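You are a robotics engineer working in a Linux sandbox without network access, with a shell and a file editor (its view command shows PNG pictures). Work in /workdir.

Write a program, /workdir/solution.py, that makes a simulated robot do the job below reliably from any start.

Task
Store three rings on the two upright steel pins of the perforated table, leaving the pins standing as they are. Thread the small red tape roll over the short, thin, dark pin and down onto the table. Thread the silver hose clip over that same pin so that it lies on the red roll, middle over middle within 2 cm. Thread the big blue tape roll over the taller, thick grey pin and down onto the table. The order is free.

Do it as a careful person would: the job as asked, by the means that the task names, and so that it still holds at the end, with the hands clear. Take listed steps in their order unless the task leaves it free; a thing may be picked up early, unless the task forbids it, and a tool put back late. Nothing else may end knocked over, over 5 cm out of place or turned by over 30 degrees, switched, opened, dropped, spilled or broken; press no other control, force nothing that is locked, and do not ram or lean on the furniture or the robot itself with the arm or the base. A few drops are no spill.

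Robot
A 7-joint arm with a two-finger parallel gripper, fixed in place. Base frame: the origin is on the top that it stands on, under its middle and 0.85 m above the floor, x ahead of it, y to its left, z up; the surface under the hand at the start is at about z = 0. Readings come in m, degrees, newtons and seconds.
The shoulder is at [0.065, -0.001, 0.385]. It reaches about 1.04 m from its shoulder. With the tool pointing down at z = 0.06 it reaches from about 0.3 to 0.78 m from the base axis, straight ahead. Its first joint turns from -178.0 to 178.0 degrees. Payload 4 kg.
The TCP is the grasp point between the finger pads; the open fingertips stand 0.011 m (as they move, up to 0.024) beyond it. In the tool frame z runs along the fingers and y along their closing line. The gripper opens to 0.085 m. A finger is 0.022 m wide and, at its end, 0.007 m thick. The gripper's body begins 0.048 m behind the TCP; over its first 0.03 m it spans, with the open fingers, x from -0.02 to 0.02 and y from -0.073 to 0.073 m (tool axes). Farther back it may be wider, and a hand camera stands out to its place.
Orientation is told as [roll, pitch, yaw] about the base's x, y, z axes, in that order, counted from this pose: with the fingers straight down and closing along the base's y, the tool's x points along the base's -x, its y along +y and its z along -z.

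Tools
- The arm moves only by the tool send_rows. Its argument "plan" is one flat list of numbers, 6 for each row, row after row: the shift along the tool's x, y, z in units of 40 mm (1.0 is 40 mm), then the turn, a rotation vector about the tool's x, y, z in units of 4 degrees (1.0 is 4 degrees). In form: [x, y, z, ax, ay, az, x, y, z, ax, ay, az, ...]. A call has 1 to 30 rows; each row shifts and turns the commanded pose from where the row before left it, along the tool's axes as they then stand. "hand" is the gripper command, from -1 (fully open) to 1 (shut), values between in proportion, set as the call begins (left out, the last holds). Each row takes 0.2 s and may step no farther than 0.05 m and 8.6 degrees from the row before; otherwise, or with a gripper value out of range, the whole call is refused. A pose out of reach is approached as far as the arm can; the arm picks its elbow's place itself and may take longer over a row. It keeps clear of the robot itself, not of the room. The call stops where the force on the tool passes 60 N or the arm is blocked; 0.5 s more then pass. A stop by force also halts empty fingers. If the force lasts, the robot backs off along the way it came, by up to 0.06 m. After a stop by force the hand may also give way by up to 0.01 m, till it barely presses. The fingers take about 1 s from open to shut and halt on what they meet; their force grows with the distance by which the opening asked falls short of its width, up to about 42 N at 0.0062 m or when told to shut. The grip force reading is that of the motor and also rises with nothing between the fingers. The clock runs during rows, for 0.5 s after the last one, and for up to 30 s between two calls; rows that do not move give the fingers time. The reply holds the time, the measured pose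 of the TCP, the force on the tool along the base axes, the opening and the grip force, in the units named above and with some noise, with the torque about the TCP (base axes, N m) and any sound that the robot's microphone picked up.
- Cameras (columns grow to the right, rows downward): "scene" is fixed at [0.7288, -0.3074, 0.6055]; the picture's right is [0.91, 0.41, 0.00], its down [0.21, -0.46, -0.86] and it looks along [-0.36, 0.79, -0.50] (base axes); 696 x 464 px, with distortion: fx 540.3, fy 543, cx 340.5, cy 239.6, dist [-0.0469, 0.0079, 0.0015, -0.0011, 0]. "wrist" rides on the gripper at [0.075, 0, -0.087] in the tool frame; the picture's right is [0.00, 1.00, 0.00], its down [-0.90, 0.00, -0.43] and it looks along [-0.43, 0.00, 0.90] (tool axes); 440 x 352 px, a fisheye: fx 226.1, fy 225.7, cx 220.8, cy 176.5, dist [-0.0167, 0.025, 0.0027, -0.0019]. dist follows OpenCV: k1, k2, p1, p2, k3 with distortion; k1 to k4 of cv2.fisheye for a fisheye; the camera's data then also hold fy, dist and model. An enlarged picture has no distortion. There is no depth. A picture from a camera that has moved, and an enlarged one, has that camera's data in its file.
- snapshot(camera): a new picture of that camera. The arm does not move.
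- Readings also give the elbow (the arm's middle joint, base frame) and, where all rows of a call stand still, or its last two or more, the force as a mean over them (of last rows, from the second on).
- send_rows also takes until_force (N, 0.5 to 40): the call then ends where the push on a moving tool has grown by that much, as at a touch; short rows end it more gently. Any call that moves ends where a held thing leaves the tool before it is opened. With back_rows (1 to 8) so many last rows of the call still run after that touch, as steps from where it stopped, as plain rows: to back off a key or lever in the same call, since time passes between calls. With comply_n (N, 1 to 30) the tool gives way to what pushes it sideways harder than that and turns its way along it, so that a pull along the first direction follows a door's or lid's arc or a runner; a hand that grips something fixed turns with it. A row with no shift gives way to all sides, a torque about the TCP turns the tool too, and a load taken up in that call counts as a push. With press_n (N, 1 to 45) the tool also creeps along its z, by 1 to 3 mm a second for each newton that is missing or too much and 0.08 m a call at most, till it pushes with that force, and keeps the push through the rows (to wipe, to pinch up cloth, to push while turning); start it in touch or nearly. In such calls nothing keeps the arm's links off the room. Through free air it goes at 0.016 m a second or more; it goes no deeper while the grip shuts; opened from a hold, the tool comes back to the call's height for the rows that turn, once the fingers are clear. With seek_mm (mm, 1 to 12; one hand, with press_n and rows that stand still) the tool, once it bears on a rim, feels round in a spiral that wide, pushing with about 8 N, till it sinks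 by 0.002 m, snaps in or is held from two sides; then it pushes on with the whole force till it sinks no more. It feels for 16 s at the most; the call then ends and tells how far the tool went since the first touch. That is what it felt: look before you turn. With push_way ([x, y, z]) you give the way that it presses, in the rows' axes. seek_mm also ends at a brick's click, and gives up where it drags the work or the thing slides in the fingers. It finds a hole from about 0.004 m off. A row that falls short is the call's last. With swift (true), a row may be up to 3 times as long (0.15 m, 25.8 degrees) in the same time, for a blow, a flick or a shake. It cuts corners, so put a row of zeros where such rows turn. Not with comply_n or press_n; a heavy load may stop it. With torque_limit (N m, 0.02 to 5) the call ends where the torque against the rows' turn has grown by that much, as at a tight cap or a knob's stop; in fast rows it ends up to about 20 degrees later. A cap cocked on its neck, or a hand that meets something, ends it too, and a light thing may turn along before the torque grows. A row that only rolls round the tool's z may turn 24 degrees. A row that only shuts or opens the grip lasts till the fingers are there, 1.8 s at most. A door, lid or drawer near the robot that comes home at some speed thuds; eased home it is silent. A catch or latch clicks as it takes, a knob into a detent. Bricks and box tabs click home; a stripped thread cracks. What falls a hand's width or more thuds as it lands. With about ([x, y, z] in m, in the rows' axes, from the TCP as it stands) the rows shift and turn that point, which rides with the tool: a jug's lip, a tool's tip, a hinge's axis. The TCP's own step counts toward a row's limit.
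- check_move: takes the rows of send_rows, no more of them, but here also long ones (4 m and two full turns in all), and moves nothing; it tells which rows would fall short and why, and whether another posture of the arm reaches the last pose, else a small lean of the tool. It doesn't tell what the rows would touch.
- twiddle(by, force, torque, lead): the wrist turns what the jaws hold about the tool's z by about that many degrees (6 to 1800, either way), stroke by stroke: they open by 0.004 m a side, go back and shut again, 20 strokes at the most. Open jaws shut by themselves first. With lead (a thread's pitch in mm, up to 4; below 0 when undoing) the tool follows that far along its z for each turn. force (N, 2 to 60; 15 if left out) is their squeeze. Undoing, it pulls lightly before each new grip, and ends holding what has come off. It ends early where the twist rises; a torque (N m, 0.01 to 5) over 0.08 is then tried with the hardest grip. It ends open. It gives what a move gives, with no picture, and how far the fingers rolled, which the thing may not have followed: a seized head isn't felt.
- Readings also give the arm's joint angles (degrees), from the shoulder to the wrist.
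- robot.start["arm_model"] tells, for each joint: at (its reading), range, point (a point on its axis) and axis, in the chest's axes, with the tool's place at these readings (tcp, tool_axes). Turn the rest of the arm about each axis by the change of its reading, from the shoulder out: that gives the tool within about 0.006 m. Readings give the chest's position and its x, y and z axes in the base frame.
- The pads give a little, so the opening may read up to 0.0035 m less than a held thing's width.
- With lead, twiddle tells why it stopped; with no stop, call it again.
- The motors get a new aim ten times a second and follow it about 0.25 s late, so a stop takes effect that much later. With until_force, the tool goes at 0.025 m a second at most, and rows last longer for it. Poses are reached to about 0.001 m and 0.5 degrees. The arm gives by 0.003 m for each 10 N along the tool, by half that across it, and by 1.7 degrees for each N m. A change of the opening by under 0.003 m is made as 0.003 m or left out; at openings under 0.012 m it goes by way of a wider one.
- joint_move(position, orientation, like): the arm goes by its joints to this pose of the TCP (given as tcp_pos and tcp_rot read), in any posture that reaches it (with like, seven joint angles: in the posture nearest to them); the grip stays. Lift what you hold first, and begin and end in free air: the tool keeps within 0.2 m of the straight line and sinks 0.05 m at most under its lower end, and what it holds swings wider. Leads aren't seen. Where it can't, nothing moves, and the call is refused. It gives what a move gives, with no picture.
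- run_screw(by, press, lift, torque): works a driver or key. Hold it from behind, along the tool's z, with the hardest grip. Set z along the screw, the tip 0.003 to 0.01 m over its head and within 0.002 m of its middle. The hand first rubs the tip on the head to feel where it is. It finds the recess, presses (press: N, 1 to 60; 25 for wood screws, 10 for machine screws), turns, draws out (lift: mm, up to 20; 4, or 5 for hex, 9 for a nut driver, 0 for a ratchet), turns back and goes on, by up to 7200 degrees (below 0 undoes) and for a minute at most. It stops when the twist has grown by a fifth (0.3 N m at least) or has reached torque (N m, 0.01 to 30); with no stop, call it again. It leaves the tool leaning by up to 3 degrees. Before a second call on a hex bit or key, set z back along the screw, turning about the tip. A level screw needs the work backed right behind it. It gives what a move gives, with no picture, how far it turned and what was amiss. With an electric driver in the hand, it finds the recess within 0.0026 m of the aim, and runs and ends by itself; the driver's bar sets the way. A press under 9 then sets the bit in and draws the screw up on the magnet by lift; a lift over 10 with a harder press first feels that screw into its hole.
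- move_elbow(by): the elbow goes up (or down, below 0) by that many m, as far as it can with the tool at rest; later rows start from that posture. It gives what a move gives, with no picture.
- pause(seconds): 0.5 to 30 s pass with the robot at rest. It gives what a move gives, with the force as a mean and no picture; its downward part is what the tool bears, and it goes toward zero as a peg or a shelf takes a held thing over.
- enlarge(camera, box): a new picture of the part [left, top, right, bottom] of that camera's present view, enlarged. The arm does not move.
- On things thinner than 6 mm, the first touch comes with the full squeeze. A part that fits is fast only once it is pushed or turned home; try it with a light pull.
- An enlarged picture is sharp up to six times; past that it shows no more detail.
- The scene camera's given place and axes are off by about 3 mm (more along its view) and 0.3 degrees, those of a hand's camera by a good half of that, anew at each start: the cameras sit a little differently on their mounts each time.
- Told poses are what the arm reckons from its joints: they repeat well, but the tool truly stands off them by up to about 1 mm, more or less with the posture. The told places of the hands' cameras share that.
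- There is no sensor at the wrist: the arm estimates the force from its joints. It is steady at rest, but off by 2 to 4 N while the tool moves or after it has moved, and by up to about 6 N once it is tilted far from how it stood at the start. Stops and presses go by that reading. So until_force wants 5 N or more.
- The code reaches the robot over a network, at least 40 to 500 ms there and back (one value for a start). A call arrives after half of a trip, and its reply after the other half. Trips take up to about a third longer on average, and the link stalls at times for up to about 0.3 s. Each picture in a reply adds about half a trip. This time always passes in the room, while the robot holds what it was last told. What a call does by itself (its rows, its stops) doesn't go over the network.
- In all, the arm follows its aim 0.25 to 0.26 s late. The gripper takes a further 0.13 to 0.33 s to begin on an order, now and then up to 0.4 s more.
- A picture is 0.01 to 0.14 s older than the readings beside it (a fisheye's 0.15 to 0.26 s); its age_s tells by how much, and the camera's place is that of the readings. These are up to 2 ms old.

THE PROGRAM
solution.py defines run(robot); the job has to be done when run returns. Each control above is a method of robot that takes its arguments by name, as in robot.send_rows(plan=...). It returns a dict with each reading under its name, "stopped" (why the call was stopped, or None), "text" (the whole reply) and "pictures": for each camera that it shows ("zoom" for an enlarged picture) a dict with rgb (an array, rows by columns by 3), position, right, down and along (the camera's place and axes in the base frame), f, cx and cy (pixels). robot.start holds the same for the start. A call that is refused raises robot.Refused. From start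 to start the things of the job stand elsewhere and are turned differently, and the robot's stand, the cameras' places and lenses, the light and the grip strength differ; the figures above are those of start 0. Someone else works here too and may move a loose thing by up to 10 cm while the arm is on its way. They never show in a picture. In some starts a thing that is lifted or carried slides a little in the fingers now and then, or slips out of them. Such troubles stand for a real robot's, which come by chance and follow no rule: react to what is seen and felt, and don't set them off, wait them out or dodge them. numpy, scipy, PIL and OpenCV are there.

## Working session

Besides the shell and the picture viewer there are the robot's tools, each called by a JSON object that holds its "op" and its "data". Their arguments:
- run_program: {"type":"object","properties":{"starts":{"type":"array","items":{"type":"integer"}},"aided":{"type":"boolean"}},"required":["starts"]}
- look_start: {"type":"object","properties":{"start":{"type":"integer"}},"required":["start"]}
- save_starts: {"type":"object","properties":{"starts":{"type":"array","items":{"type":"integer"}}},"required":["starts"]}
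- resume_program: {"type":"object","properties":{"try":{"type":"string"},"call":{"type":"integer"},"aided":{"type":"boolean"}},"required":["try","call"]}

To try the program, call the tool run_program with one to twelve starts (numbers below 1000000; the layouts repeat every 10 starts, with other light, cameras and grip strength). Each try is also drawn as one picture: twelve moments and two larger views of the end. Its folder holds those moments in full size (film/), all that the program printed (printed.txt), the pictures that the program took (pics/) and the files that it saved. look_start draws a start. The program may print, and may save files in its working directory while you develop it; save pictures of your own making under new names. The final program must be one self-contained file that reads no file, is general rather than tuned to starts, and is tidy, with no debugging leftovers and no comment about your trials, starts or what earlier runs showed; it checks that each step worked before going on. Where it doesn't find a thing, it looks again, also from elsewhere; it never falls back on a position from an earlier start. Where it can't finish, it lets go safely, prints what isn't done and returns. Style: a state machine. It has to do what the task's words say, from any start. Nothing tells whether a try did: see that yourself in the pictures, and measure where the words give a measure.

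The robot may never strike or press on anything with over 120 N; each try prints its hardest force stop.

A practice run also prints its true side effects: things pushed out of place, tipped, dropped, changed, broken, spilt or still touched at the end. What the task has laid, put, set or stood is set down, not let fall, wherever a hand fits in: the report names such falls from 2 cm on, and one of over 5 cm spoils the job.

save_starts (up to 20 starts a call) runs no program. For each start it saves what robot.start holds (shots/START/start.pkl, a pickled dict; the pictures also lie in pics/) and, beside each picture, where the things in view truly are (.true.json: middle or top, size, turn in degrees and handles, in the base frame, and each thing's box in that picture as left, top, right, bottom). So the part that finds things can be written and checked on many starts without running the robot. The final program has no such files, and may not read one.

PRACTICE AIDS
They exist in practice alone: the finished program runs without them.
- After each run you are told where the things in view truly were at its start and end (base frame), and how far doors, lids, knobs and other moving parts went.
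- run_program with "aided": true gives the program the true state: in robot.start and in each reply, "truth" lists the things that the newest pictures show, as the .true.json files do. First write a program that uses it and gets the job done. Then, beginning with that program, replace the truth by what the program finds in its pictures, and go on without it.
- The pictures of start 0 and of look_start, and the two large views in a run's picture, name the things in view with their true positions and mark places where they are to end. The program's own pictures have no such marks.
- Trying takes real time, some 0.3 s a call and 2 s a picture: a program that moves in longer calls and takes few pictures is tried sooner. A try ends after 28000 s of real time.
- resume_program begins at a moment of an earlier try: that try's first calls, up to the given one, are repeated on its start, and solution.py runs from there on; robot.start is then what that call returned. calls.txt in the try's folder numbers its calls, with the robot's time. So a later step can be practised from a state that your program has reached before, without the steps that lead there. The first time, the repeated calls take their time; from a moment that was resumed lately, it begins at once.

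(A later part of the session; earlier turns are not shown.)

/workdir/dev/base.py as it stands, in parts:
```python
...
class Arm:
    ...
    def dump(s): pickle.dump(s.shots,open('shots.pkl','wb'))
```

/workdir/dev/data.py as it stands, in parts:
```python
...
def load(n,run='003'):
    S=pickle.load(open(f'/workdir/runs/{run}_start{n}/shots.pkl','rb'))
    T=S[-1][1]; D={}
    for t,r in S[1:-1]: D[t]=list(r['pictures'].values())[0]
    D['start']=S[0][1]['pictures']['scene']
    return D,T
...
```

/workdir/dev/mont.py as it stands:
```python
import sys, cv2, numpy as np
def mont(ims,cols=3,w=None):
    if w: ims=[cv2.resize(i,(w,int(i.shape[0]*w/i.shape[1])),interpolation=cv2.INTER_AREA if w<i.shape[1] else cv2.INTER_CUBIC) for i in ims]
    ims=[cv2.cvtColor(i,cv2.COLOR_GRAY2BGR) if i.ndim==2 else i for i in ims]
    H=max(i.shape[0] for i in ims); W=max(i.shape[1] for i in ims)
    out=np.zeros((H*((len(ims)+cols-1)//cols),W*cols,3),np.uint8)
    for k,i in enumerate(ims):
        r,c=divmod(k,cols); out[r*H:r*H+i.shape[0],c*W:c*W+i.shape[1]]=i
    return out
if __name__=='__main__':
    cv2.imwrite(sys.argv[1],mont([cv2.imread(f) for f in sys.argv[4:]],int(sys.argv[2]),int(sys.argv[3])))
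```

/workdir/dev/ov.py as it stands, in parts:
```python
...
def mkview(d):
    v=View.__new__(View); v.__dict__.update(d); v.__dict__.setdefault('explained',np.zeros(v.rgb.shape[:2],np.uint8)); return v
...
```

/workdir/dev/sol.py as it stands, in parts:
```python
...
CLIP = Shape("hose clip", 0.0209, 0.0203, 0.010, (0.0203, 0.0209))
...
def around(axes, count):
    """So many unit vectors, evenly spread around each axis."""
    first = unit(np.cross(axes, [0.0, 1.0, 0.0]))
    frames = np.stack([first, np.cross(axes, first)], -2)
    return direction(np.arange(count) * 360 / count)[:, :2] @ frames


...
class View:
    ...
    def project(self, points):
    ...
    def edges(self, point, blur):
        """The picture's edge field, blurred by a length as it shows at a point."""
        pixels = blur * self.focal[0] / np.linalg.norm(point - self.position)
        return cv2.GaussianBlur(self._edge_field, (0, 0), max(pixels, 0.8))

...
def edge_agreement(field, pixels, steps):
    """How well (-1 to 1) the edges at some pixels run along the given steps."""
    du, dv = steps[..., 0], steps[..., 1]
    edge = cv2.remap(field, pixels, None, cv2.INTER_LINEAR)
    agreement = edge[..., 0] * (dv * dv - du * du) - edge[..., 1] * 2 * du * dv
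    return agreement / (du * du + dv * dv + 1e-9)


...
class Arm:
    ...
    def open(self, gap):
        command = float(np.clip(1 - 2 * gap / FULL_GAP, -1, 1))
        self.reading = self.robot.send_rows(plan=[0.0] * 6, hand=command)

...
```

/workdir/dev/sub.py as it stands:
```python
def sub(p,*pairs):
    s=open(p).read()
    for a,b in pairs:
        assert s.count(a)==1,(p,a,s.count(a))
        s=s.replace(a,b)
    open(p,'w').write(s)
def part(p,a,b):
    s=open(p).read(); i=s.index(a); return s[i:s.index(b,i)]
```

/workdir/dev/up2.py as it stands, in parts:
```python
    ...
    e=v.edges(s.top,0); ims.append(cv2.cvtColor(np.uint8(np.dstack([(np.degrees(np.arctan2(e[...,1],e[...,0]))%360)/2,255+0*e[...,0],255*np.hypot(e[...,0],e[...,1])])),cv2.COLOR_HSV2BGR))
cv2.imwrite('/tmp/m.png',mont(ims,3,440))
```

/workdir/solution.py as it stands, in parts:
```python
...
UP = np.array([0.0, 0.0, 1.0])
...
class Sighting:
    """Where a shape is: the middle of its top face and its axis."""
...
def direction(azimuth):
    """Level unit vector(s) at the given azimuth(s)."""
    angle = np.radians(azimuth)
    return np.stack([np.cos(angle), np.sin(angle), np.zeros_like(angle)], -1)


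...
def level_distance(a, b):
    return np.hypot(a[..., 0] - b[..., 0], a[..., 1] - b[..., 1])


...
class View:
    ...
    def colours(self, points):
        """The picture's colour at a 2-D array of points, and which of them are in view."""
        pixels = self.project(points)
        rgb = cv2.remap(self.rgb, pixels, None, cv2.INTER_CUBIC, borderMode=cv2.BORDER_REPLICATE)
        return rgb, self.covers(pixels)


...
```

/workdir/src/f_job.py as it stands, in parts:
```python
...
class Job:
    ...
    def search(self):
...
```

{"op": "run_program", "data": {"starts": [2000,2001,2002,2003,2004,2005,2006,2007,2008,2009,2010,2011], "aided": false}}

```text
start 2000: the program ran to its end; ended at 290 s after 155 calls; force stops 0; side effects: none; picture: runs/028_start2000/film.png
truly, at the start (base frame, m): insulating tape middle [0.542, 0.24, 0.01], turned -17.0 degrees; short stop pin middle [0.5, 0.4, 0.005], turned 90.0 degrees; hose clip middle [0.616, 0.572, 0.006], turned -178.0 degrees; masking tape middle [0.635, 0.465, 0.013], turned -79.0 degrees; long stop pin middle [0.35, 0.55, 0.023], turned 90.0 degrees; grey metal block middle [0.316, 0.166, 0.144], turned 90.0 degrees; touch sensor switch middle [0.196, 0.614, 0.072], slid to 0.0 (shut 0.0, open 0.012); flange nut middle [0.05, 0.25, 0.052], turned 90.0 degrees; worn copper nozzle middle [0.091, 0.543, 0.04], turned -59.0 degrees; laser cladding head middle [0.214, 0.617, 0.042], turned -59.0 degrees; steel base plate middle [0.284, 0.169, 0.01], turned 90.0 degrees
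truly, at the end (base frame, m): insulating tape middle [0.5, 0.401, 0.01], turned 17.0 degrees; short stop pin middle [0.5, 0.4, 0.005], turned 90.0 degrees; hose clip middle [0.498, 0.405, 0.025], turned -160.0 degrees; masking tape middle [0.359, 0.538, 0.013], turned -55.0 degrees; long stop pin middle [0.35, 0.55, 0.023], turned 90.0 degrees; fibre dust cap middle [0.309, 0.676, 0.04], turned -59.0 degrees; touch sensor switch middle [0.196, 0.614, 0.072], slid to 0.0 (shut 0.0, open 0.012); laser cladding head middle [0.214, 0.617, 0.042], turned -59.0 degrees; worn copper nozzle middle [0.091, 0.543, 0.04], turned -59.0 degrees; grey metal block middle [0.316, 0.166, 0.144], turned 90.0 degrees; steel base plate middle [0.284, 0.169, 0.01], turned 90.0 degrees; flange nut middle [0.05, 0.25, 0.052], turned 90.0 degrees
truly, parts that move: touch sensor switch slides from 0 (shut) to 12 (open) mm: 0 at the start, 0 to 0 on the way, 0 at the end
All three rings are stored on their pins.

start 2001: the program ran to its end; ended at 283 s after 148 calls; force stops 0; side effects: none; picture: runs/028_start2001/film.png
truly, at the start (base frame, m): insulating tape middle [0.594, 0.356, 0.01], turned -49.0 degrees; short stop pin middle [0.5, 0.4, 0.005], turned 90.0 degrees; hose clip middle [0.48, 0.566, 0.006], turned 169.0 degrees; masking tape middle [0.609, 0.61, 0.013], turned 144.0 degrees; long stop pin middle [0.35, 0.55, 0.023], turned 90.0 degrees; grey metal block middle [0.315, 0.166, 0.144], turned 90.0 degrees; steel base plate middle [0.284, 0.169, 0.01], turned 90.0 degrees
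truly, at the end (base frame, m): insulating tape middle [0.5, 0.4, 0.01], turned -41.0 degrees; short stop pin middle [0.5, 0.4, 0.005], turned 90.0 degrees; hose clip middle [0.502, 0.406, 0.025], turned 159.0 degrees; masking tape middle [0.344, 0.539, 0.013], turned 162.0 degrees; long stop pin middle [0.35, 0.55, 0.023], turned 90.0 degrees; touch sensor switch middle [0.196, 0.614, 0.072], slid to 0.0 (shut 0.0, open 0.012); fibre dust cap middle [0.309, 0.676, 0.04], turned -59.0 degrees; laser cladding head middle [0.214, 0.617, 0.042], turned -59.0 degrees; worn copper nozzle middle [0.091, 0.543, 0.04], turned -59.0 degrees; grey metal block middle [0.315, 0.166, 0.144], turned 90.0 degrees; steel base plate middle [0.284, 0.169, 0.01], turned 90.0 degrees; flange nut middle [0.05, 0.25, 0.052], turned 90.0 degrees
truly, parts that move: touch sensor switch slides from 0 (shut) to 12 (open) mm: 0 at the start, 0 to 0 on the way, 0 at the end
All three rings are stored on their pins.

start 2002: the program ran to its end; ended at 302 s after 177 calls; force stops 0; side effects: none; picture: runs/028_start2002/film.png
truly, at the start (base frame, m): insulating tape middle [0.588, 0.427, 0.01], turned -147.0 degrees; short stop pin middle [0.5, 0.4, 0.005], turned 90.0 degrees; hose clip middle [0.442, 0.601, 0.006], turned 180.0 degrees; masking tape middle [0.672, 0.287, 0.013], turned -15.0 degrees; long stop pin middle [0.35, 0.55, 0.023], turned 90.0 degrees; grey metal block middle [0.316, 0.166, 0.144], turned 90.0 degrees; steel base plate middle [0.284, 0.169, 0.01], turned 90.0 degrees; nozzle tray middle [0.59, -0.16, 0.007], turned 92.0 degrees; new copper nozzle middle [0.591, -0.205, 0.033], turned 90.0 degrees
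truly, at the end (base frame, m): insulating tape middle [0.501, 0.4, 0.01], turned -131.0 degrees; short stop pin middle [0.5, 0.4, 0.005], turned 90.0 degrees; hose clip middle [0.496, 0.405, 0.025], turned -139.0 degrees; masking tape middle [0.361, 0.542, 0.013], turned 24.0 degrees; long stop pin middle [0.35, 0.55, 0.023], turned 90.0 degrees; fibre dust cap middle [0.309, 0.676, 0.04], turned -59.0 degrees; touch sensor switch middle [0.196, 0.614, 0.072], slid to 0.0 (shut 0.0, open 0.012); laser cladding head middle [0.214, 0.617, 0.042], turned -59.0 degrees; worn copper nozzle middle [0.091, 0.543, 0.04], turned -59.0 degrees; grey metal block middle [0.316, 0.166, 0.144], turned 90.0 degrees; steel base plate middle [0.284, 0.169, 0.01], turned 90.0 degrees
truly, parts that move: touch sensor switch slides from 0 (shut) to 12 (open) mm: 0 at the start, 0 to 0 on the way, 0 at the end
Step CARRY was cut short: stopped in row 4: the held thing left the tool; the commanded pose is now the measured one
All three rings are stored on their pins.

start 2003: the program ran to its end; ended at 316 s after 155 calls; force stops 0; side effects: none; picture: runs/028_start2003/film.png
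truly, at the start (base frame, m): insulating tape middle [0.57, 0.09, 0.01], turned 174.0 degrees; short stop pin middle [0.5, 0.4, 0.005], turned 90.0 degrees; hose clip middle [0.556, 0.641, 0.006], turned 148.0 degrees; masking tape middle [0.64, 0.466, 0.013], turned -158.0 degrees; long stop pin middle [0.35, 0.55, 0.023], turned 90.0 degrees; grey metal block middle [0.315, 0.166, 0.144], turned 90.0 degrees; steel base plate middle [0.284, 0.169, 0.01], turned 90.0 degrees; nozzle tray middle [0.59, -0.16, 0.007], turned 92.0 degrees
truly, at the end (base frame, m): insulating tape middle [0.502, 0.402, 0.01], turned -153.0 degrees; short stop pin middle [0.5, 0.4, 0.005], turned 90.0 degrees; hose clip middle [0.499, 0.407, 0.025], turned 177.0 degrees; masking tape middle [0.361, 0.544, 0.013], turned -135.0 degrees; long stop pin middle [0.35, 0.55, 0.023], turned 90.0 degrees; fibre dust cap middle [0.309, 0.676, 0.04], turned -59.0 degrees; touch sensor switch middle [0.196, 0.614, 0.072], slid to 0.0 (shut 0.0, open 0.012); laser cladding head middle [0.214, 0.617, 0.042], turned -59.0 degrees; worn copper nozzle middle [0.091, 0.543, 0.04], turned -59.0 degrees; grey metal block middle [0.315, 0.166, 0.144], turned 90.0 degrees; steel base plate middle [0.284, 0.169, 0.01], turned 90.0 degrees
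truly, parts that move: touch sensor switch slides from 0 (shut) to 12 (open) mm: 0 at the start, 0 to 0 on the way, 0 at the end
All three rings are stored on their pins.

start 2004: the program ran to its end; ended at 381 s after 181 calls; force stops 0; side effects: hose clip tipped; picture: runs/028_start2004/film.png
truly, at the start (base frame, m): insulating tape middle [0.558, 0.159, 0.01], turned 93.0 degrees; short stop pin middle [0.5, 0.4, 0.005], turned 90.0 degrees; hose clip middle [0.539, 0.663, 0.006], turned -37.0 degrees; masking tape middle [0.664, 0.422, 0.013], turned -48.0 degrees; long stop pin middle [0.35, 0.55, 0.023], turned 90.0 degrees; grey metal block middle [0.315, 0.166, 0.144], turned 90.0 degrees; steel base plate middle [0.284, 0.169, 0.01], turned 90.0 degrees; flange nut middle [0.05, 0.25, 0.052], turned 90.0 degrees
truly, at the end (base frame, m): insulating tape middle [0.501, 0.4, 0.01], turned 113.0 degrees; short stop pin middle [0.5, 0.4, 0.005], turned 90.0 degrees; hose clip middle [0.497, 0.401, 0.024], turned 65.0 degrees; masking tape middle [0.359, 0.541, 0.013], turned -22.0 degrees; long stop pin middle [0.35, 0.55, 0.023], turned 90.0 degrees; fibre dust cap middle [0.309, 0.676, 0.04], turned -59.0 degrees; touch sensor switch middle [0.196, 0.614, 0.072], slid to 0.0 (shut 0.0, open 0.012); laser cladding head middle [0.214, 0.617, 0.042], turned -59.0 degrees; worn copper nozzle middle [0.091, 0.543, 0.04], turned -59.0 degrees; grey metal block middle [0.315, 0.166, 0.144], turned 90.0 degrees; steel base plate middle [0.284, 0.169, 0.01], turned 90.0 degrees; flange nut middle [0.05, 0.25, 0.052], turned 90.0 degrees
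truly, parts that move: touch sensor switch slides from 0 (shut) to 12 (open) mm: 0 at the start, 0 to 0 on the way, 0 at the end
Step CARRY was cut short: stopped in row 13: the held thing left the tool; the commanded pose is now the measured one
Step CARRY was cut short: stopped in row 3: the held thing left the tool; the commanded pose is now the measured one
All three rings are stored on their pins.

start 2005: the program ran to its end; ended at 259 s after 146 calls; force stops 0; side effects: none; picture: runs/028_start2005/film.png
truly, at the start (base frame, m): insulating tape middle [0.514, 0.178, 0.01], turned 163.0 degrees; short stop pin middle [0.5, 0.4, 0.005], turned 90.0 degrees; hose clip middle [0.561, 0.659, 0.006], turned 92.0 degrees; masking tape middle [0.616, 0.445, 0.013], turned 142.0 degrees; long stop pin middle [0.35, 0.55, 0.023], turned 90.0 degrees; grey metal block middle [0.315, 0.166, 0.144], turned 90.0 degrees; nozzle tray middle [0.59, -0.16, 0.007], turned 92.0 degrees; new copper nozzle middle [0.591, -0.205, 0.033], turned 90.0 degrees; steel base plate middle [0.284, 0.169, 0.01], turned 90.0 degrees; dusting brush middle [0.422, -0.268, 0.008], turned -180.0 degrees
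truly, at the end (base frame, m): insulating tape middle [0.501, 0.401, 0.01], turned -177.0 degrees; short stop pin middle [0.5, 0.4, 0.005], turned 90.0 degrees; hose clip middle [0.505, 0.397, 0.025], turned 63.0 degrees; masking tape middle [0.36, 0.542, 0.013], turned 167.0 degrees; long stop pin middle [0.35, 0.55, 0.023], turned 90.0 degrees; fibre dust cap middle [0.309, 0.676, 0.04], turned -59.0 degrees; touch sensor switch middle [0.196, 0.614, 0.072], slid to 0.0 (shut 0.0, open 0.012); laser cladding head middle [0.214, 0.617, 0.042], turned -59.0 degrees; worn copper nozzle middle [0.091, 0.543, 0.04], turned -59.0 degrees; grey metal block middle [0.315, 0.166, 0.144], turned 90.0 degrees; steel base plate middle [0.284, 0.169, 0.01], turned 90.0 degrees; flange nut middle [0.05, 0.25, 0.052], turned 90.0 degrees
truly, parts that move: touch sensor switch slides from 0 (shut) to 12 (open) mm: 0 at the start, 0 to 0 on the way, 0 at the end
All three rings are stored on their pins.

start 2006: the program ran to its end; ended at 275 s after 159 calls; force stops 0; side effects: none; picture: runs/028_start2006/film.png
truly, at the start (base frame, m): insulating tape middle [0.564, 0.199, 0.01], turned 109.0 degrees; short stop pin middle [0.5, 0.4, 0.005], turned 90.0 degrees; hose clip middle [0.572, 0.413, 0.006], turned -175.0 degrees; masking tape middle [0.513, 0.572, 0.013], turned -103.0 degrees; long stop pin middle [0.35, 0.55, 0.023], turned 90.0 degrees; touch sensor switch middle [0.196, 0.614, 0.072], slid to 0.0 (shut 0.0, open 0.012); worn copper nozzle middle [0.091, 0.543, 0.04], turned -59.0 degrees; laser cladding head middle [0.214, 0.617, 0.042], turned -59.0 degrees; grey metal block middle [0.315, 0.166, 0.144], turned 90.0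 degrees; flange nut middle [0.05, 0.25, 0.052], turned 90.0 degrees; fibre dust cap middle [0.309, 0.676, 0.04], turned -59.0 degrees; strap clamp middle [0.041, 0.248, 0.014], turned 102.0 degrees; steel base plate middle [0.284, 0.169, 0.01], turned 90.0 degrees
truly, at the end (base frame, m): insulating tape middle [0.5, 0.401, 0.01], turned 133.0 degrees; short stop pin middle [0.5, 0.4, 0.005], turned 90.0 degrees; hose clip middle [0.497, 0.402, 0.025], turned -126.0 degrees; masking tape middle [0.361, 0.543, 0.013], turned -93.0 degrees; long stop pin middle [0.35, 0.55, 0.023], turned 90.0 degrees; fibre dust cap middle [0.309, 0.676, 0.04], turned -59.0 degrees; touch sensor switch middle [0.196, 0.614, 0.072], slid to 0.0 (shut 0.0, open 0.012); laser cladding head middle [0.214, 0.617, 0.042], turned -59.0 degrees; worn copper nozzle middle [0.091, 0.543, 0.04], turned -59.0 degrees; grey metal block middle [0.315, 0.166, 0.144], turned 90.0 degrees; steel base plate middle [0.284, 0.169, 0.01], turned 90.0 degrees; flange nut middle [0.05, 0.25, 0.052], turned 90.0 degrees
truly, parts that move: touch sensor switch slides from 0 (shut) to 12 (open) mm: 0 at the start, 0 to 0 on the way, 0 at the end
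Step GRIP was cut short: the ring is not in the fingers
All three rings are stored on their pins.

start 2007: the program ran to its end; ended at 258 s after 144 calls; force stops 0; side effects: none; picture: runs/028_start2007/film.png
truly, at the start (base frame, m): insulating tape middle [0.627, 0.114, 0.01], turned 112.0 degrees; short stop pin middle [0.5, 0.4, 0.005], turned 90.0 degrees; hose clip middle [0.489, 0.608, 0.006], turned -45.0 degrees; masking tape middle [0.638, 0.427, 0.013], turned -160.0 degrees; long stop pin middle [0.35, 0.55, 0.023], turned 90.0 degrees; grey metal block middle [0.315, 0.166, 0.144], turned 90.0 degrees; steel base plate middle [0.284, 0.169, 0.01], turned 90.0 degrees
truly, at the end (base frame, m): insulating tape middle [0.5, 0.401, 0.01], turned 145.0 degrees; short stop pin middle [0.5, 0.4, 0.005], turned 90.0 degrees; hose clip middle [0.496, 0.401, 0.025], turned -98.0 degrees; masking tape middle [0.361, 0.543, 0.013], turned -134.0 degrees; long stop pin middle [0.35, 0.55, 0.023], turned 90.0 degrees; fibre dust cap middle [0.309, 0.676, 0.04], turned -59.0 degrees; touch sensor switch middle [0.196, 0.614, 0.072], slid to 0.0 (shut 0.0, open 0.012); laser cladding head middle [0.214, 0.617, 0.042], turned -59.0 degrees; worn copper nozzle middle [0.091, 0.543, 0.04], turned -59.0 degrees; grey metal block middle [0.315, 0.166, 0.144], turned 90.0 degrees; steel base plate middle [0.284, 0.169, 0.01], turned 90.0 degrees; flange nut middle [0.05, 0.25, 0.052], turned 90.0 degrees
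truly, parts that move: touch sensor switch slides from 0 (shut) to 12 (open) mm: 0 at the start, 0 to 0 on the way, 0 at the end
All three rings are stored on their pins.

start 2008: the program ran to its end; ended at 339 s after 151 calls; force stops 0; side effects: none; picture: runs/028_start2008/film.png
truly, at the start (base frame, m): insulating tape middle [0.56, 0.091, 0.01], turned -87.0 degrees; short stop pin middle [0.5, 0.4, 0.005], turned 90.0 degrees; hose clip middle [0.502, 0.46, 0.006], turned 131.0 degrees; masking tape middle [0.655, 0.478, 0.013], turned -170.0 degrees; long stop pin middle [0.35, 0.55, 0.023], turned 90.0 degrees; grey metal block middle [0.315, 0.166, 0.144], turned 90.0 degrees; steel base plate middle [0.284, 0.169, 0.01], turned 90.0 degrees
truly, at the end (base frame, m): insulating tape middle [0.5, 0.401, 0.01], turned -55.0 degrees; short stop pin middle [0.5, 0.4, 0.005], turned 90.0 degrees; hose clip middle [0.505, 0.403, 0.025], turned 128.0 degrees; masking tape middle [0.361, 0.544, 0.013], turned -146.0 degrees; long stop pin middle [0.35, 0.55, 0.023], turned 90.0 degrees; fibre dust cap middle [0.309, 0.676, 0.04], turned -59.0 degrees; touch sensor switch middle [0.196, 0.614, 0.072], slid to 0.0 (shut 0.0, open 0.012); laser cladding head middle [0.214, 0.617, 0.042], turned -59.0 degrees; worn copper nozzle middle [0.091, 0.543, 0.04], turned -59.0 degrees; grey metal block middle [0.315, 0.166, 0.144], turned 90.0 degrees; steel base plate middle [0.284, 0.169, 0.01], turned 90.0 degrees; flange nut middle [0.05, 0.25, 0.052], turned 90.0 degrees
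truly, parts that move: touch sensor switch slides from 0 (shut) to 12 (open) mm: 0 at the start, 0 to 0 on the way, 0 at the end
All three rings are stored on their pins.

start 2009: the program ran to its end; ended at 317 s after 153 calls; force stops 0; side effects: none; picture: runs/028_start2009/film.png
truly, at the start (base frame, m): insulating tape middle [0.565, 0.215, 0.01], turned -173.0 degrees; short stop pin middle [0.5, 0.4, 0.005], turned 90.0 degrees; hose clip middle [0.439, 0.663, 0.006], turned -61.0 degrees; masking tape middle [0.611, 0.471, 0.013], turned -49.0 degrees; long stop pin middle [0.35, 0.55, 0.023], turned 90.0 degrees; grey metal block middle [0.316, 0.166, 0.144], turned 90.0 degrees; steel base plate middle [0.284, 0.169, 0.01], turned 90.0 degrees
truly, at the end (base frame, m): insulating tape middle [0.5, 0.4, 0.01], turned -154.0 degrees; short stop pin middle [0.5, 0.4, 0.005], turned 90.0 degrees; hose clip middle [0.5, 0.396, 0.025], turned -7.0 degrees; masking tape middle [0.361, 0.543, 0.013], turned -25.0 degrees; long stop pin middle [0.35, 0.55, 0.023], turned 90.0 degrees; fibre dust cap middle [0.309, 0.676, 0.04], turned -59.0 degrees; touch sensor switch middle [0.196, 0.614, 0.072], slid to 0.0 (shut 0.0, open 0.012); laser cladding head middle [0.214, 0.617, 0.042], turned -59.0 degrees; worn copper nozzle middle [0.091, 0.543, 0.04], turned -59.0 degrees; grey metal block middle [0.316, 0.166, 0.144], turned 90.0 degrees; steel base plate middle [0.284, 0.169, 0.01], turned 90.0 degrees; flange nut middle [0.05, 0.25, 0.052], turned 90.0 degrees
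truly, parts that move: touch sensor switch slides from 0 (shut) to 12 (open) mm: 0 at the start, 0 to 0 on the way, 0 at the end
All three rings are stored on their pins.

start 2010: the program ran to its end; ended at 258 s after 148 calls; force stops 0; side effects: none; picture: runs/028_start2010/film.png
truly, at the start (base frame, m): insulating tape middle [0.542, 0.24, 0.01], turned -17.0 degrees; short stop pin middle [0.5, 0.4, 0.005], turned 90.0 degrees; hose clip middle [0.616, 0.572, 0.006], turned -178.0 degrees; masking tape middle [0.635, 0.465, 0.013], turned -79.0 degrees; long stop pin middle [0.35, 0.55, 0.023], turned 90.0 degrees; grey metal block middle [0.315, 0.166, 0.144], turned 90.0 degrees; touch sensor switch middle [0.196, 0.614, 0.072], slid to 0.0 (shut 0.0, open 0.012); worn copper nozzle middle [0.091, 0.543, 0.04], turned -59.0 degrees; flange nut middle [0.05, 0.25, 0.052], turned 90.0 degrees; laser cladding head middle [0.214, 0.617, 0.042], turned -59.0 degrees; steel base plate middle [0.284, 0.169, 0.01], turned 90.0 degrees; strap clamp middle [0.041, 0.248, 0.014], turned 102.0 degrees; fibre dust cap middle [0.309, 0.676, 0.04], turned -59.0 degrees
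truly, at the end (base frame, m): insulating tape middle [0.5, 0.4, 0.01], turned -2.0 degrees; short stop pin middle [0.5, 0.4, 0.005], turned 90.0 degrees; hose clip middle [0.499, 0.405, 0.025], turned -170.0 degrees; masking tape middle [0.359, 0.54, 0.013], turned -53.0 degrees; long stop pin middle [0.35, 0.55, 0.023], turned 90.0 degrees; fibre dust cap middle [0.309, 0.676, 0.04], turned -59.0 degrees; touch sensor switch middle [0.196, 0.614, 0.072], slid to 0.0 (shut 0.0, open 0.012); laser cladding head middle [0.214, 0.617, 0.042], turned -59.0 degrees; worn copper nozzle middle [0.091, 0.543, 0.04], turned -59.0 degrees; grey metal block middle [0.315, 0.166, 0.144], turned 90.0 degrees; steel base plate middle [0.284, 0.169, 0.01], turned 90.0 degrees; flange nut middle [0.05, 0.25, 0.052], turned 90.0 degrees
truly, parts that move: touch sensor switch slides from 0 (shut) to 12 (open) mm: 0 at the start, 0 to 0 on the way, 0 at the end
All three rings are stored on their pins.

start 2011: the program ran to its end; ended at 266 s after 147 calls; force stops 0; side effects: none; picture: runs/028_start2011/film.png
truly, at the start (base frame, m): insulating tape middle [0.594, 0.356, 0.01], turned -49.0 degrees; short stop pin middle [0.5, 0.4, 0.005], turned 90.0 degrees; hose clip middle [0.48, 0.566, 0.006], turned 169.0 degrees; masking tape middle [0.609, 0.61, 0.013], turned 144.0 degrees; long stop pin middle [0.35, 0.55, 0.023], turned 90.0 degrees; grey metal block middle [0.316, 0.166, 0.144], turned 90.0 degrees; steel base plate middle [0.284, 0.169, 0.01], turned 90.0 degrees; flange nut middle [0.05, 0.25, 0.052], turned 90.0 degrees
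truly, at the end (base frame, m): insulating tape middle [0.501, 0.4, 0.01], turned -41.0 degrees; short stop pin middle [0.5, 0.4, 0.005], turned 90.0 degrees; hose clip middle [0.503, 0.405, 0.025], turned 158.0 degrees; masking tape middle [0.344, 0.539, 0.013], turned 163.0 degrees; long stop pin middle [0.35, 0.55, 0.023], turned 90.0 degrees; touch sensor switch middle [0.196, 0.614, 0.072], slid to 0.0 (shut 0.0, open 0.012); fibre dust cap middle [0.309, 0.676, 0.04], turned -59.0 degrees; laser cladding head middle [0.214, 0.617, 0.042], turned -59.0 degrees; worn copper nozzle middle [0.091, 0.543, 0.04], turned -59.0 degrees; grey metal block middle [0.316, 0.166, 0.144], turned 90.0 degrees; steel base plate middle [0.284, 0.169, 0.01], turned 90.0 degrees; flange nut middle [0.05, 0.25, 0.052], turned 90.0 degrees; strap clamp middle [0.041, 0.248, 0.014], turned 102.0 degrees
truly, parts that move: touch sensor switch slides from 0 (shut) to 12 (open) mm: 0 at the start, 0 to 0 on the way, 0 at the end
All three rings are stored on their pins.
```

```bash
cd /workdir && ls runs/028_start2004/pics | grep -v json | tr '\n' ' '; python3 - <<'EOF'
import json,glob,numpy as np
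for f in sorted(glob.glob('/workdir/runs/028_start2004/pics/*zoom.json'))[-32:]:
    d=json.load(open(f)); p=np.array(d['position']); a=np.array(d['along']); 
    print(f.split('/')[-1][:3], np.round(p,3), np.round(p+a*(0.02-p[2])/a[2],3)[:2], end=' | ')
EOF
```

```text
000_scene.png 000_wrist.png 009_wrist.png 011_wrist.png 014_wrist.png 016_wrist.png 019_wrist.png 021_wrist.png 024_wrist.png 026_wrist.png 027_zoom.png 030_wrist.png 031_zoom.png 033_wrist.png 034_zoom.png 037_wrist.png 038_zoom.png 040_wrist.png 041_zoom.png 044_zoom.png 048_zoom.png 055_zoom.png 058_zoom.png 063_zoom.png 070_zoom.png 073_zoom.png 077_zoom.png 080_zoom.png 084_zoom.png 093_zoom.png 095_zoom.png 099_zoom.png 102_zoom.png 106_zoom.png 110_zoom.png 121_zoom.png 122_zoom.png 125_zoom.png 128_zoom.png 131_zoom.png 135_zoom.png 142_zoom.png 145_zoom.png 148_zoom.png 152_zoom.png 156_zoom.png 168_zoom.png 169_zoom.png 171_zoom.png 177_zoom.png 180_zoom.png 184_zoom.png 188_zoom.png 190_zoom.png 202_zoom.png 203_zoom.png 206_zoom.png 207_zoom.png 210_zoom.png 211_zoom.png 213_zoom.png 214_zoom.png 095 [0.564 0.409 0.216] [0.492 0.35 ] | 099 [0.57  0.369 0.154] [0.531 0.317] | 102 [0.569 0.369 0.109] [0.544 0.335] | 106 [0.569 0.369 0.144] [0.533 0.321] | 110 [0.534 0.465 0.161] [0.504 0.406] | 121 [0.554 0.447 0.217] [0.485 0.385] | 122 [0.554 0.447 0.217] [0.485 0.385] | 125 [0.501 0.605 0.207] [0.49  0.591] | 128 [0.554 0.69  0.182] [0.554 0.689] | 131 [0.554 0.69  0.136] [0.553 0.688] | 135 [0.553 0.69  0.172] [0.552 0.687] | 142 [0.5   0.607 0.207] [0.489 0.592] | 145 [0.581 0.685 0.185] [0.592 0.694] | 148 [0.581 0.684 0.139] [0.588 0.692] | 152 [0.581 0.684 0.175] [0.59  0.694] | 156 [0.513 0.398 0.191] [0.53  0.394] | 168 [0.554 0.448 0.226] [0.482 0.383] | 169 [0.554 0.448 0.226] [0.482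 0.383] | 171 [0.606 0.378 0.222] [0.59  0.367] | 177 [0.702 0.382 0.189] [0.721 0.457] | 180 [0.7   0.381 0.144] [0.715 0.436] | 184 [0.7   0.382 0.179] [0.72  0.452] | 188 [0.411 0.521 0.229] [0.39  0.622] | 190 [0.411 0.529 0.237] [0.394 0.617] | 202 [0.396 0.603 0.222] [0.349 0.518] | 203 [0.396 0.603 0.222] [0.349 0.518] | 206 [0.555 0.446 0.216] [0.485 0.385] | 207 [0.555 0.446 0.215] [0.485 0.385] | 210 [0.554 0.445 0.226] [0.481 0.379] | 211 [0.554 0.445 0.226] [0.481 0.379] | 213 [0.394 0.604 0.222] [0.348 0.519] | 214 [0.394 0.604 0.222] [0.348 0.519] | 
```

```bash
cd /workdir && python3 - <<'EOF'
import cv2,numpy as np
ims=[]
for n in (125,135,142,152,156,210):
    im=cv2.imread(f'runs/028_start2004/pics/{n}_zoom.png'); im=cv2.resize(im,(400,int(400*im.shape[0]/im.shape[1])))[:360]
    im=cv2.copyMakeBorder(im,0,360-im.shape[0],0,0,0); cv2.putText(im,str(n),(5,20),0,.7,(0,255,255),2); ims.append(im)
cv2.imwrite('/tmp/m.png',np.vstack([np.hstack(ims[:3]),np.hstack(ims[3:])]))
EOF
sed -n 100,125p runs/028_start2004/calls.txt | tr '\n' ';'
```

```text
100 210.8 s send_rows;101 211.1 s enlarge;102 213.5 s send_rows;103 215.8 s send_rows;104 216.3 s enlarge;105 218.4 s send_rows;106 220.7 s send_rows;107 221.1 s enlarge;108 223.8 s send_rows;109 226.3 s send_rows;110 226.7 s enlarge;111 229.0 s send_rows;112 231.1 s send_rows;113 232.2 s send_rows;114 234.7 s send_rows;115 236.6 s send_rows;116 237.0 s enlarge;117 239.6 s send_rows;118 242.1 s send_rows;119 242.5 s enlarge;120 244.7 s send_rows;121 246.8 s send_rows;122 247.2 s enlarge;123 249.9 s send_rows;124 252.5 s send_rows;125 252.9 s enlarge;
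```

View /tmp/m.png

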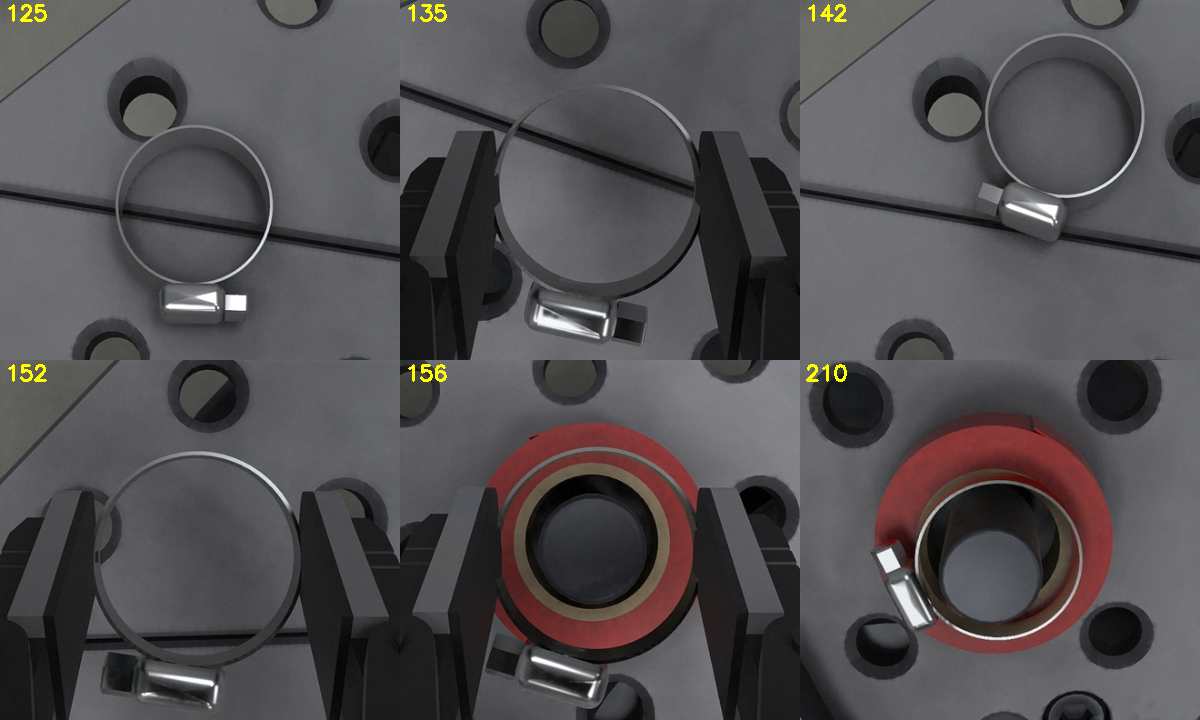

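```bash
cd /workdir && python3 - <<'EOF'
import re,glob
for f in sorted(glob.glob('runs/0*/log.txt')):
    L=open(f).read().split('\n')
    if any('INJECT' in l for l in L): continue
    st=''
    for i,l in enumerate(L):
        if l.startswith('== '): st=l[3:22]
        if l.startswith('!!') and ('left' in l or 'not in the f' in l):
            nxt=[x for x in L[i:i+60] if 'fit ' in x and 'TRUE' in x and 'pin ->' not in x]
            m=re.search(r'TRUE (\S+) (tilt\d+)',nxt[0]) if nxt else None
            print(f.split('/')[1],st,m and m[2],end=' | ')
EOF
echo; ls runs/*/dev.pkl | wc -l; python3 -c "
import json;print([t for t in json.load(open('/workdir/shots/100/pics/000_scene.true.json')) if 'clip' in str(t)] if isinstance(json.load(open('/workdir/shots/100/pics/000_scene.true.json')),list) else str(json.load(open('/workdir/shots/100/pics/000_scene.true.json')))[:300])"
```

```text
008_start11 CARRY blue tape rol tilt0 | 009_start11 PICK hose clip t143 tilt0 | 009_start11 PICK hose clip t166 tilt0 | 009_start11 PICK hose clip t185 tilt0 | 009_start11 PICK hose clip t206 tilt0 | 011_start23 CARRY red tape roll tilt0 | 011_start24 PICK blue tape roll tilt0 | 012_start37 PICK hose clip t174 tilt0 | 012_start37 PICK hose clip t193 tilt0 | 013_start37 GRIP hose clip t169 tilt0 | 017_start64 GRIP blue tape roll tilt0 | 017_start64 CARRY blue tape rol tilt0 | 
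66
{'time_s': 0.0, 'things': [{'name': 'insulating tape', 'centre': [0.542, 0.24, 0.01], 'size': [0.062, 0.062, 0.019], 'yaw': -17.0, 'tilt': 0, 'foot_top_z': [0.0, 0.019], 'box': [303, 370, 334, 402]}, {'name': 'short stop pin', 'centre': [0.5, 0.4, 0.005], 'size': [0.025, 0.025, 0.07], 'yaw': 90.0, '
```

```bash
cd /workdir && cp solution.py dev/final_v2.py && cp -r src src_v3 && cat > dev/ch.py <<'EOF'
import sys,glob,pickle; sys.path.insert(0,'dev')
from ov import *
import ov
out=[]
for run in sorted(glob.glob('runs/01[1-8]*/dev.pkl')):
    for name,a,r,T,line,state in pickle.load(open(run,'rb'))['fits']:
        if a[0]!='hose clip' or state not in('locate','search'): continue
        t=T.get('hose clip'); s=Sighting(**r)
        if not t or s.score<0.6 or s.tilt>12 or 12<t['tilt']<168 or level_distance(s.top,np.array(t['centre']))>0.008: continue
        v=a[1][0] if isinstance(a[1],list) else a[1]
        if out and out[-1][1]['rgb'] is v['rgb']: continue
        out.append((run.split('/')[1],v,r,t))
pickle.dump(out,open('/tmp/ch.pkl','wb'))
print(len(out),sum(o[3]['tilt']>90 for o in out),sum(o[2]['top'][2]>0.02 for o in out))
acc=[];E=[]
for run,v,r,t in out:
    if t['tilt']>90 or r['top'][2]>0.02: continue
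    v=mkview(v); s=Sighting(**r); o=direction(t['yaw']-90.0); tg=np.cross(UP,o)
    a,b=np.meshgrid(np.arange(-200,200)*1e-4,np.arange(150,400)*1e-4)
    g=v.colours(s.top-0.005*UP+a[...,None]*tg+b[...,None]*o)[0].mean(2); g/=np.median(g); acc.append(g)
    E.append(np.minimum(np.hypot(*np.gradient(cv2.GaussianBlur(g,(0,0),1.5))),0.02))
im=np.hstack([np.clip(np.mean(acc,0)*100,0,255),np.mean(E,0)/0.02*255]).astype(np.uint8)
im=cv2.cvtColor(im,cv2.COLOR_GRAY2BGR)
for x in range(0,800,50): im[:6,x]=(0,255,255)
for y in range(0,250,50): im[y,:6]=(0,255,255); im[y,400:406]=(0,255,255)
cv2.imwrite('/tmp/m.png',im)
EOF
python3 dev/ch.py
```

```text
172 37 46
```

View /tmp/m.png

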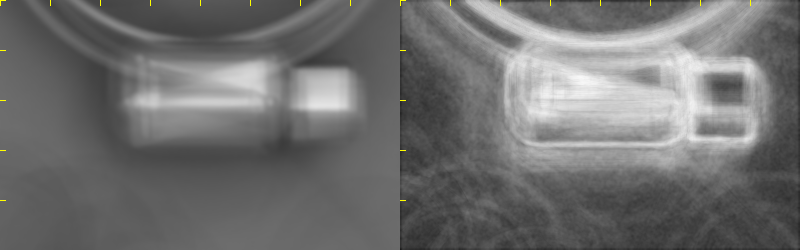

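```bash
cd /workdir && cat > dev/ch2.py <<'EOF'
import sys,pickle; sys.path.insert(0,'dev')
from ov import *
# Straight edges of the clip's screw housing and head, in mm along the screw and out from the middle.
SCREW_EDGES = 0.001 * np.array([
    [(-9, 22.5), (-9, 27.5)], [(-6, 29.5), (6, 29.5)], [(9, 22), (9, 28)],
    [(10.5, 21.3), (14.5, 21.3)], [(10.5, 29), (14.5, 29)], [(15.5, 22.5), (15.5, 27.5)]])
def screw_sense(view, clip, blur=0.0003):
    field = view.edges(clip.top, blur)
    outward = around(clip.axis, 360)
    scores = []
    for sense in (1, -1):
        frames = np.stack([sense * np.cross(clip.axis, outward), outward], 1)
        points = np.linspace(SCREW_EDGES[:, 0], SCREW_EDGES[:, 1], 8) @ frames[:, None]
        pixels = view.project(clip.top - clip.axis * CLIP.height / 2 + points)
        steps = np.gradient(pixels, axis=1)
        agreement = edge_agreement(field, pixels.reshape(360, -1, 2), steps.reshape(360, -1, 2))
        scores.append(agreement.mean(1).max())
    return scores
D=pickle.load(open('/tmp/ch.pkl','rb'))
for blur in (0.0002,0.0004,0.0006):
    R=[]
    for run,v,r,t in D:
        a,b=screw_sense(mkview(v),Sighting(**r),blur)
        if t['tilt']>90: a,b=b,a
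        R.append((a,b,r['top'][2]>0.02,t['tilt']))
    R=np.array(R); d=R[:,0]-R[:,1]
    for st in (0,1):
        m=R[:,2]==st
        print(blur,st,np.round(np.percentile(R[m,0],[0,5,50]),2),np.round(np.percentile(R[m,1],[50,95,100]),2),np.round(np.sort(d[m])[:8],2),np.round(np.median(d[m]),2))
EOF
python3 dev/ch2.py
```

```text
0.0002 0 [0.12 0.15 0.25] [0.25 0.37 0.58] [-0.11 -0.1  -0.1  -0.09 -0.09 -0.08 -0.08 -0.08] 0.0
0.0002 1 [0.23 0.25 0.33] [0.38 0.46 0.47] [-0.13 -0.12 -0.11 -0.11 -0.11 -0.11 -0.1  -0.1 ] -0.06
0.0004 0 [0.1  0.14 0.24] [0.23 0.34 0.56] [-0.14 -0.1  -0.09 -0.09 -0.07 -0.07 -0.07 -0.06] 0.0
0.0004 1 [0.22 0.24 0.31] [0.36 0.44 0.47] [-0.14 -0.12 -0.11 -0.11 -0.11 -0.11 -0.1  -0.09] -0.06
0.0006 0 [0.09 0.12 0.22] [0.22 0.32 0.53] [-0.17 -0.09 -0.08 -0.08 -0.07 -0.07 -0.07 -0.06] 0.0
0.0006 1 [0.21 0.22 0.29] [0.34 0.43 0.44] [-0.14 -0.12 -0.11 -0.11 -0.11 -0.1  -0.09 -0.09] -0.06
```

```bash
cd /workdir && python3 - <<'EOF'
import sys; sys.path.insert(0,'dev')
from sub import sub,part
p='dev/ch2.py'
sub(p,(part(p,'        points = np.linspace','        scores.append'),'''        marks = np.linspace(SCREW_EDGES[:, 0], SCREW_EDGES[:, 1], 9)
        starts, ends = (view.project(clip.top - clip.axis * CLIP.height / 2 + part.reshape(-1, 2) @ frames)
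                        for part in (marks[:-1], marks[1:]))
        agreement = edge_agreement(field, (starts + ends) / 2, ends - starts)
'''))
EOF
python3 dev/ch2.py
```

```text
0.0002 0 [0.36 0.48 0.68] [0.36 0.49 0.57] [0.09 0.13 0.13 0.14 0.15 0.16 0.17 0.17] 0.32
0.0002 1 [0.6  0.64 0.73] [0.4  0.56 0.6 ] [0.13 0.14 0.15 0.17 0.18 0.18 0.19 0.19] 0.35
0.0004 0 [0.35 0.45 0.63] [0.33 0.48 0.54] [0.11 0.13 0.13 0.13 0.15 0.15 0.15 0.16] 0.3
0.0004 1 [0.54 0.58 0.69] [0.38 0.53 0.58] [0.12 0.13 0.15 0.16 0.16 0.17 0.17 0.19] 0.32
0.0006 0 [0.31 0.41 0.57] [0.31 0.45 0.51] [0.08 0.11 0.11 0.13 0.13 0.13 0.14 0.14] 0.27
0.0006 1 [0.47 0.5  0.63] [0.35 0.5  0.54] [0.1  0.11 0.13 0.14 0.14 0.14 0.15 0.15] 0.29
```

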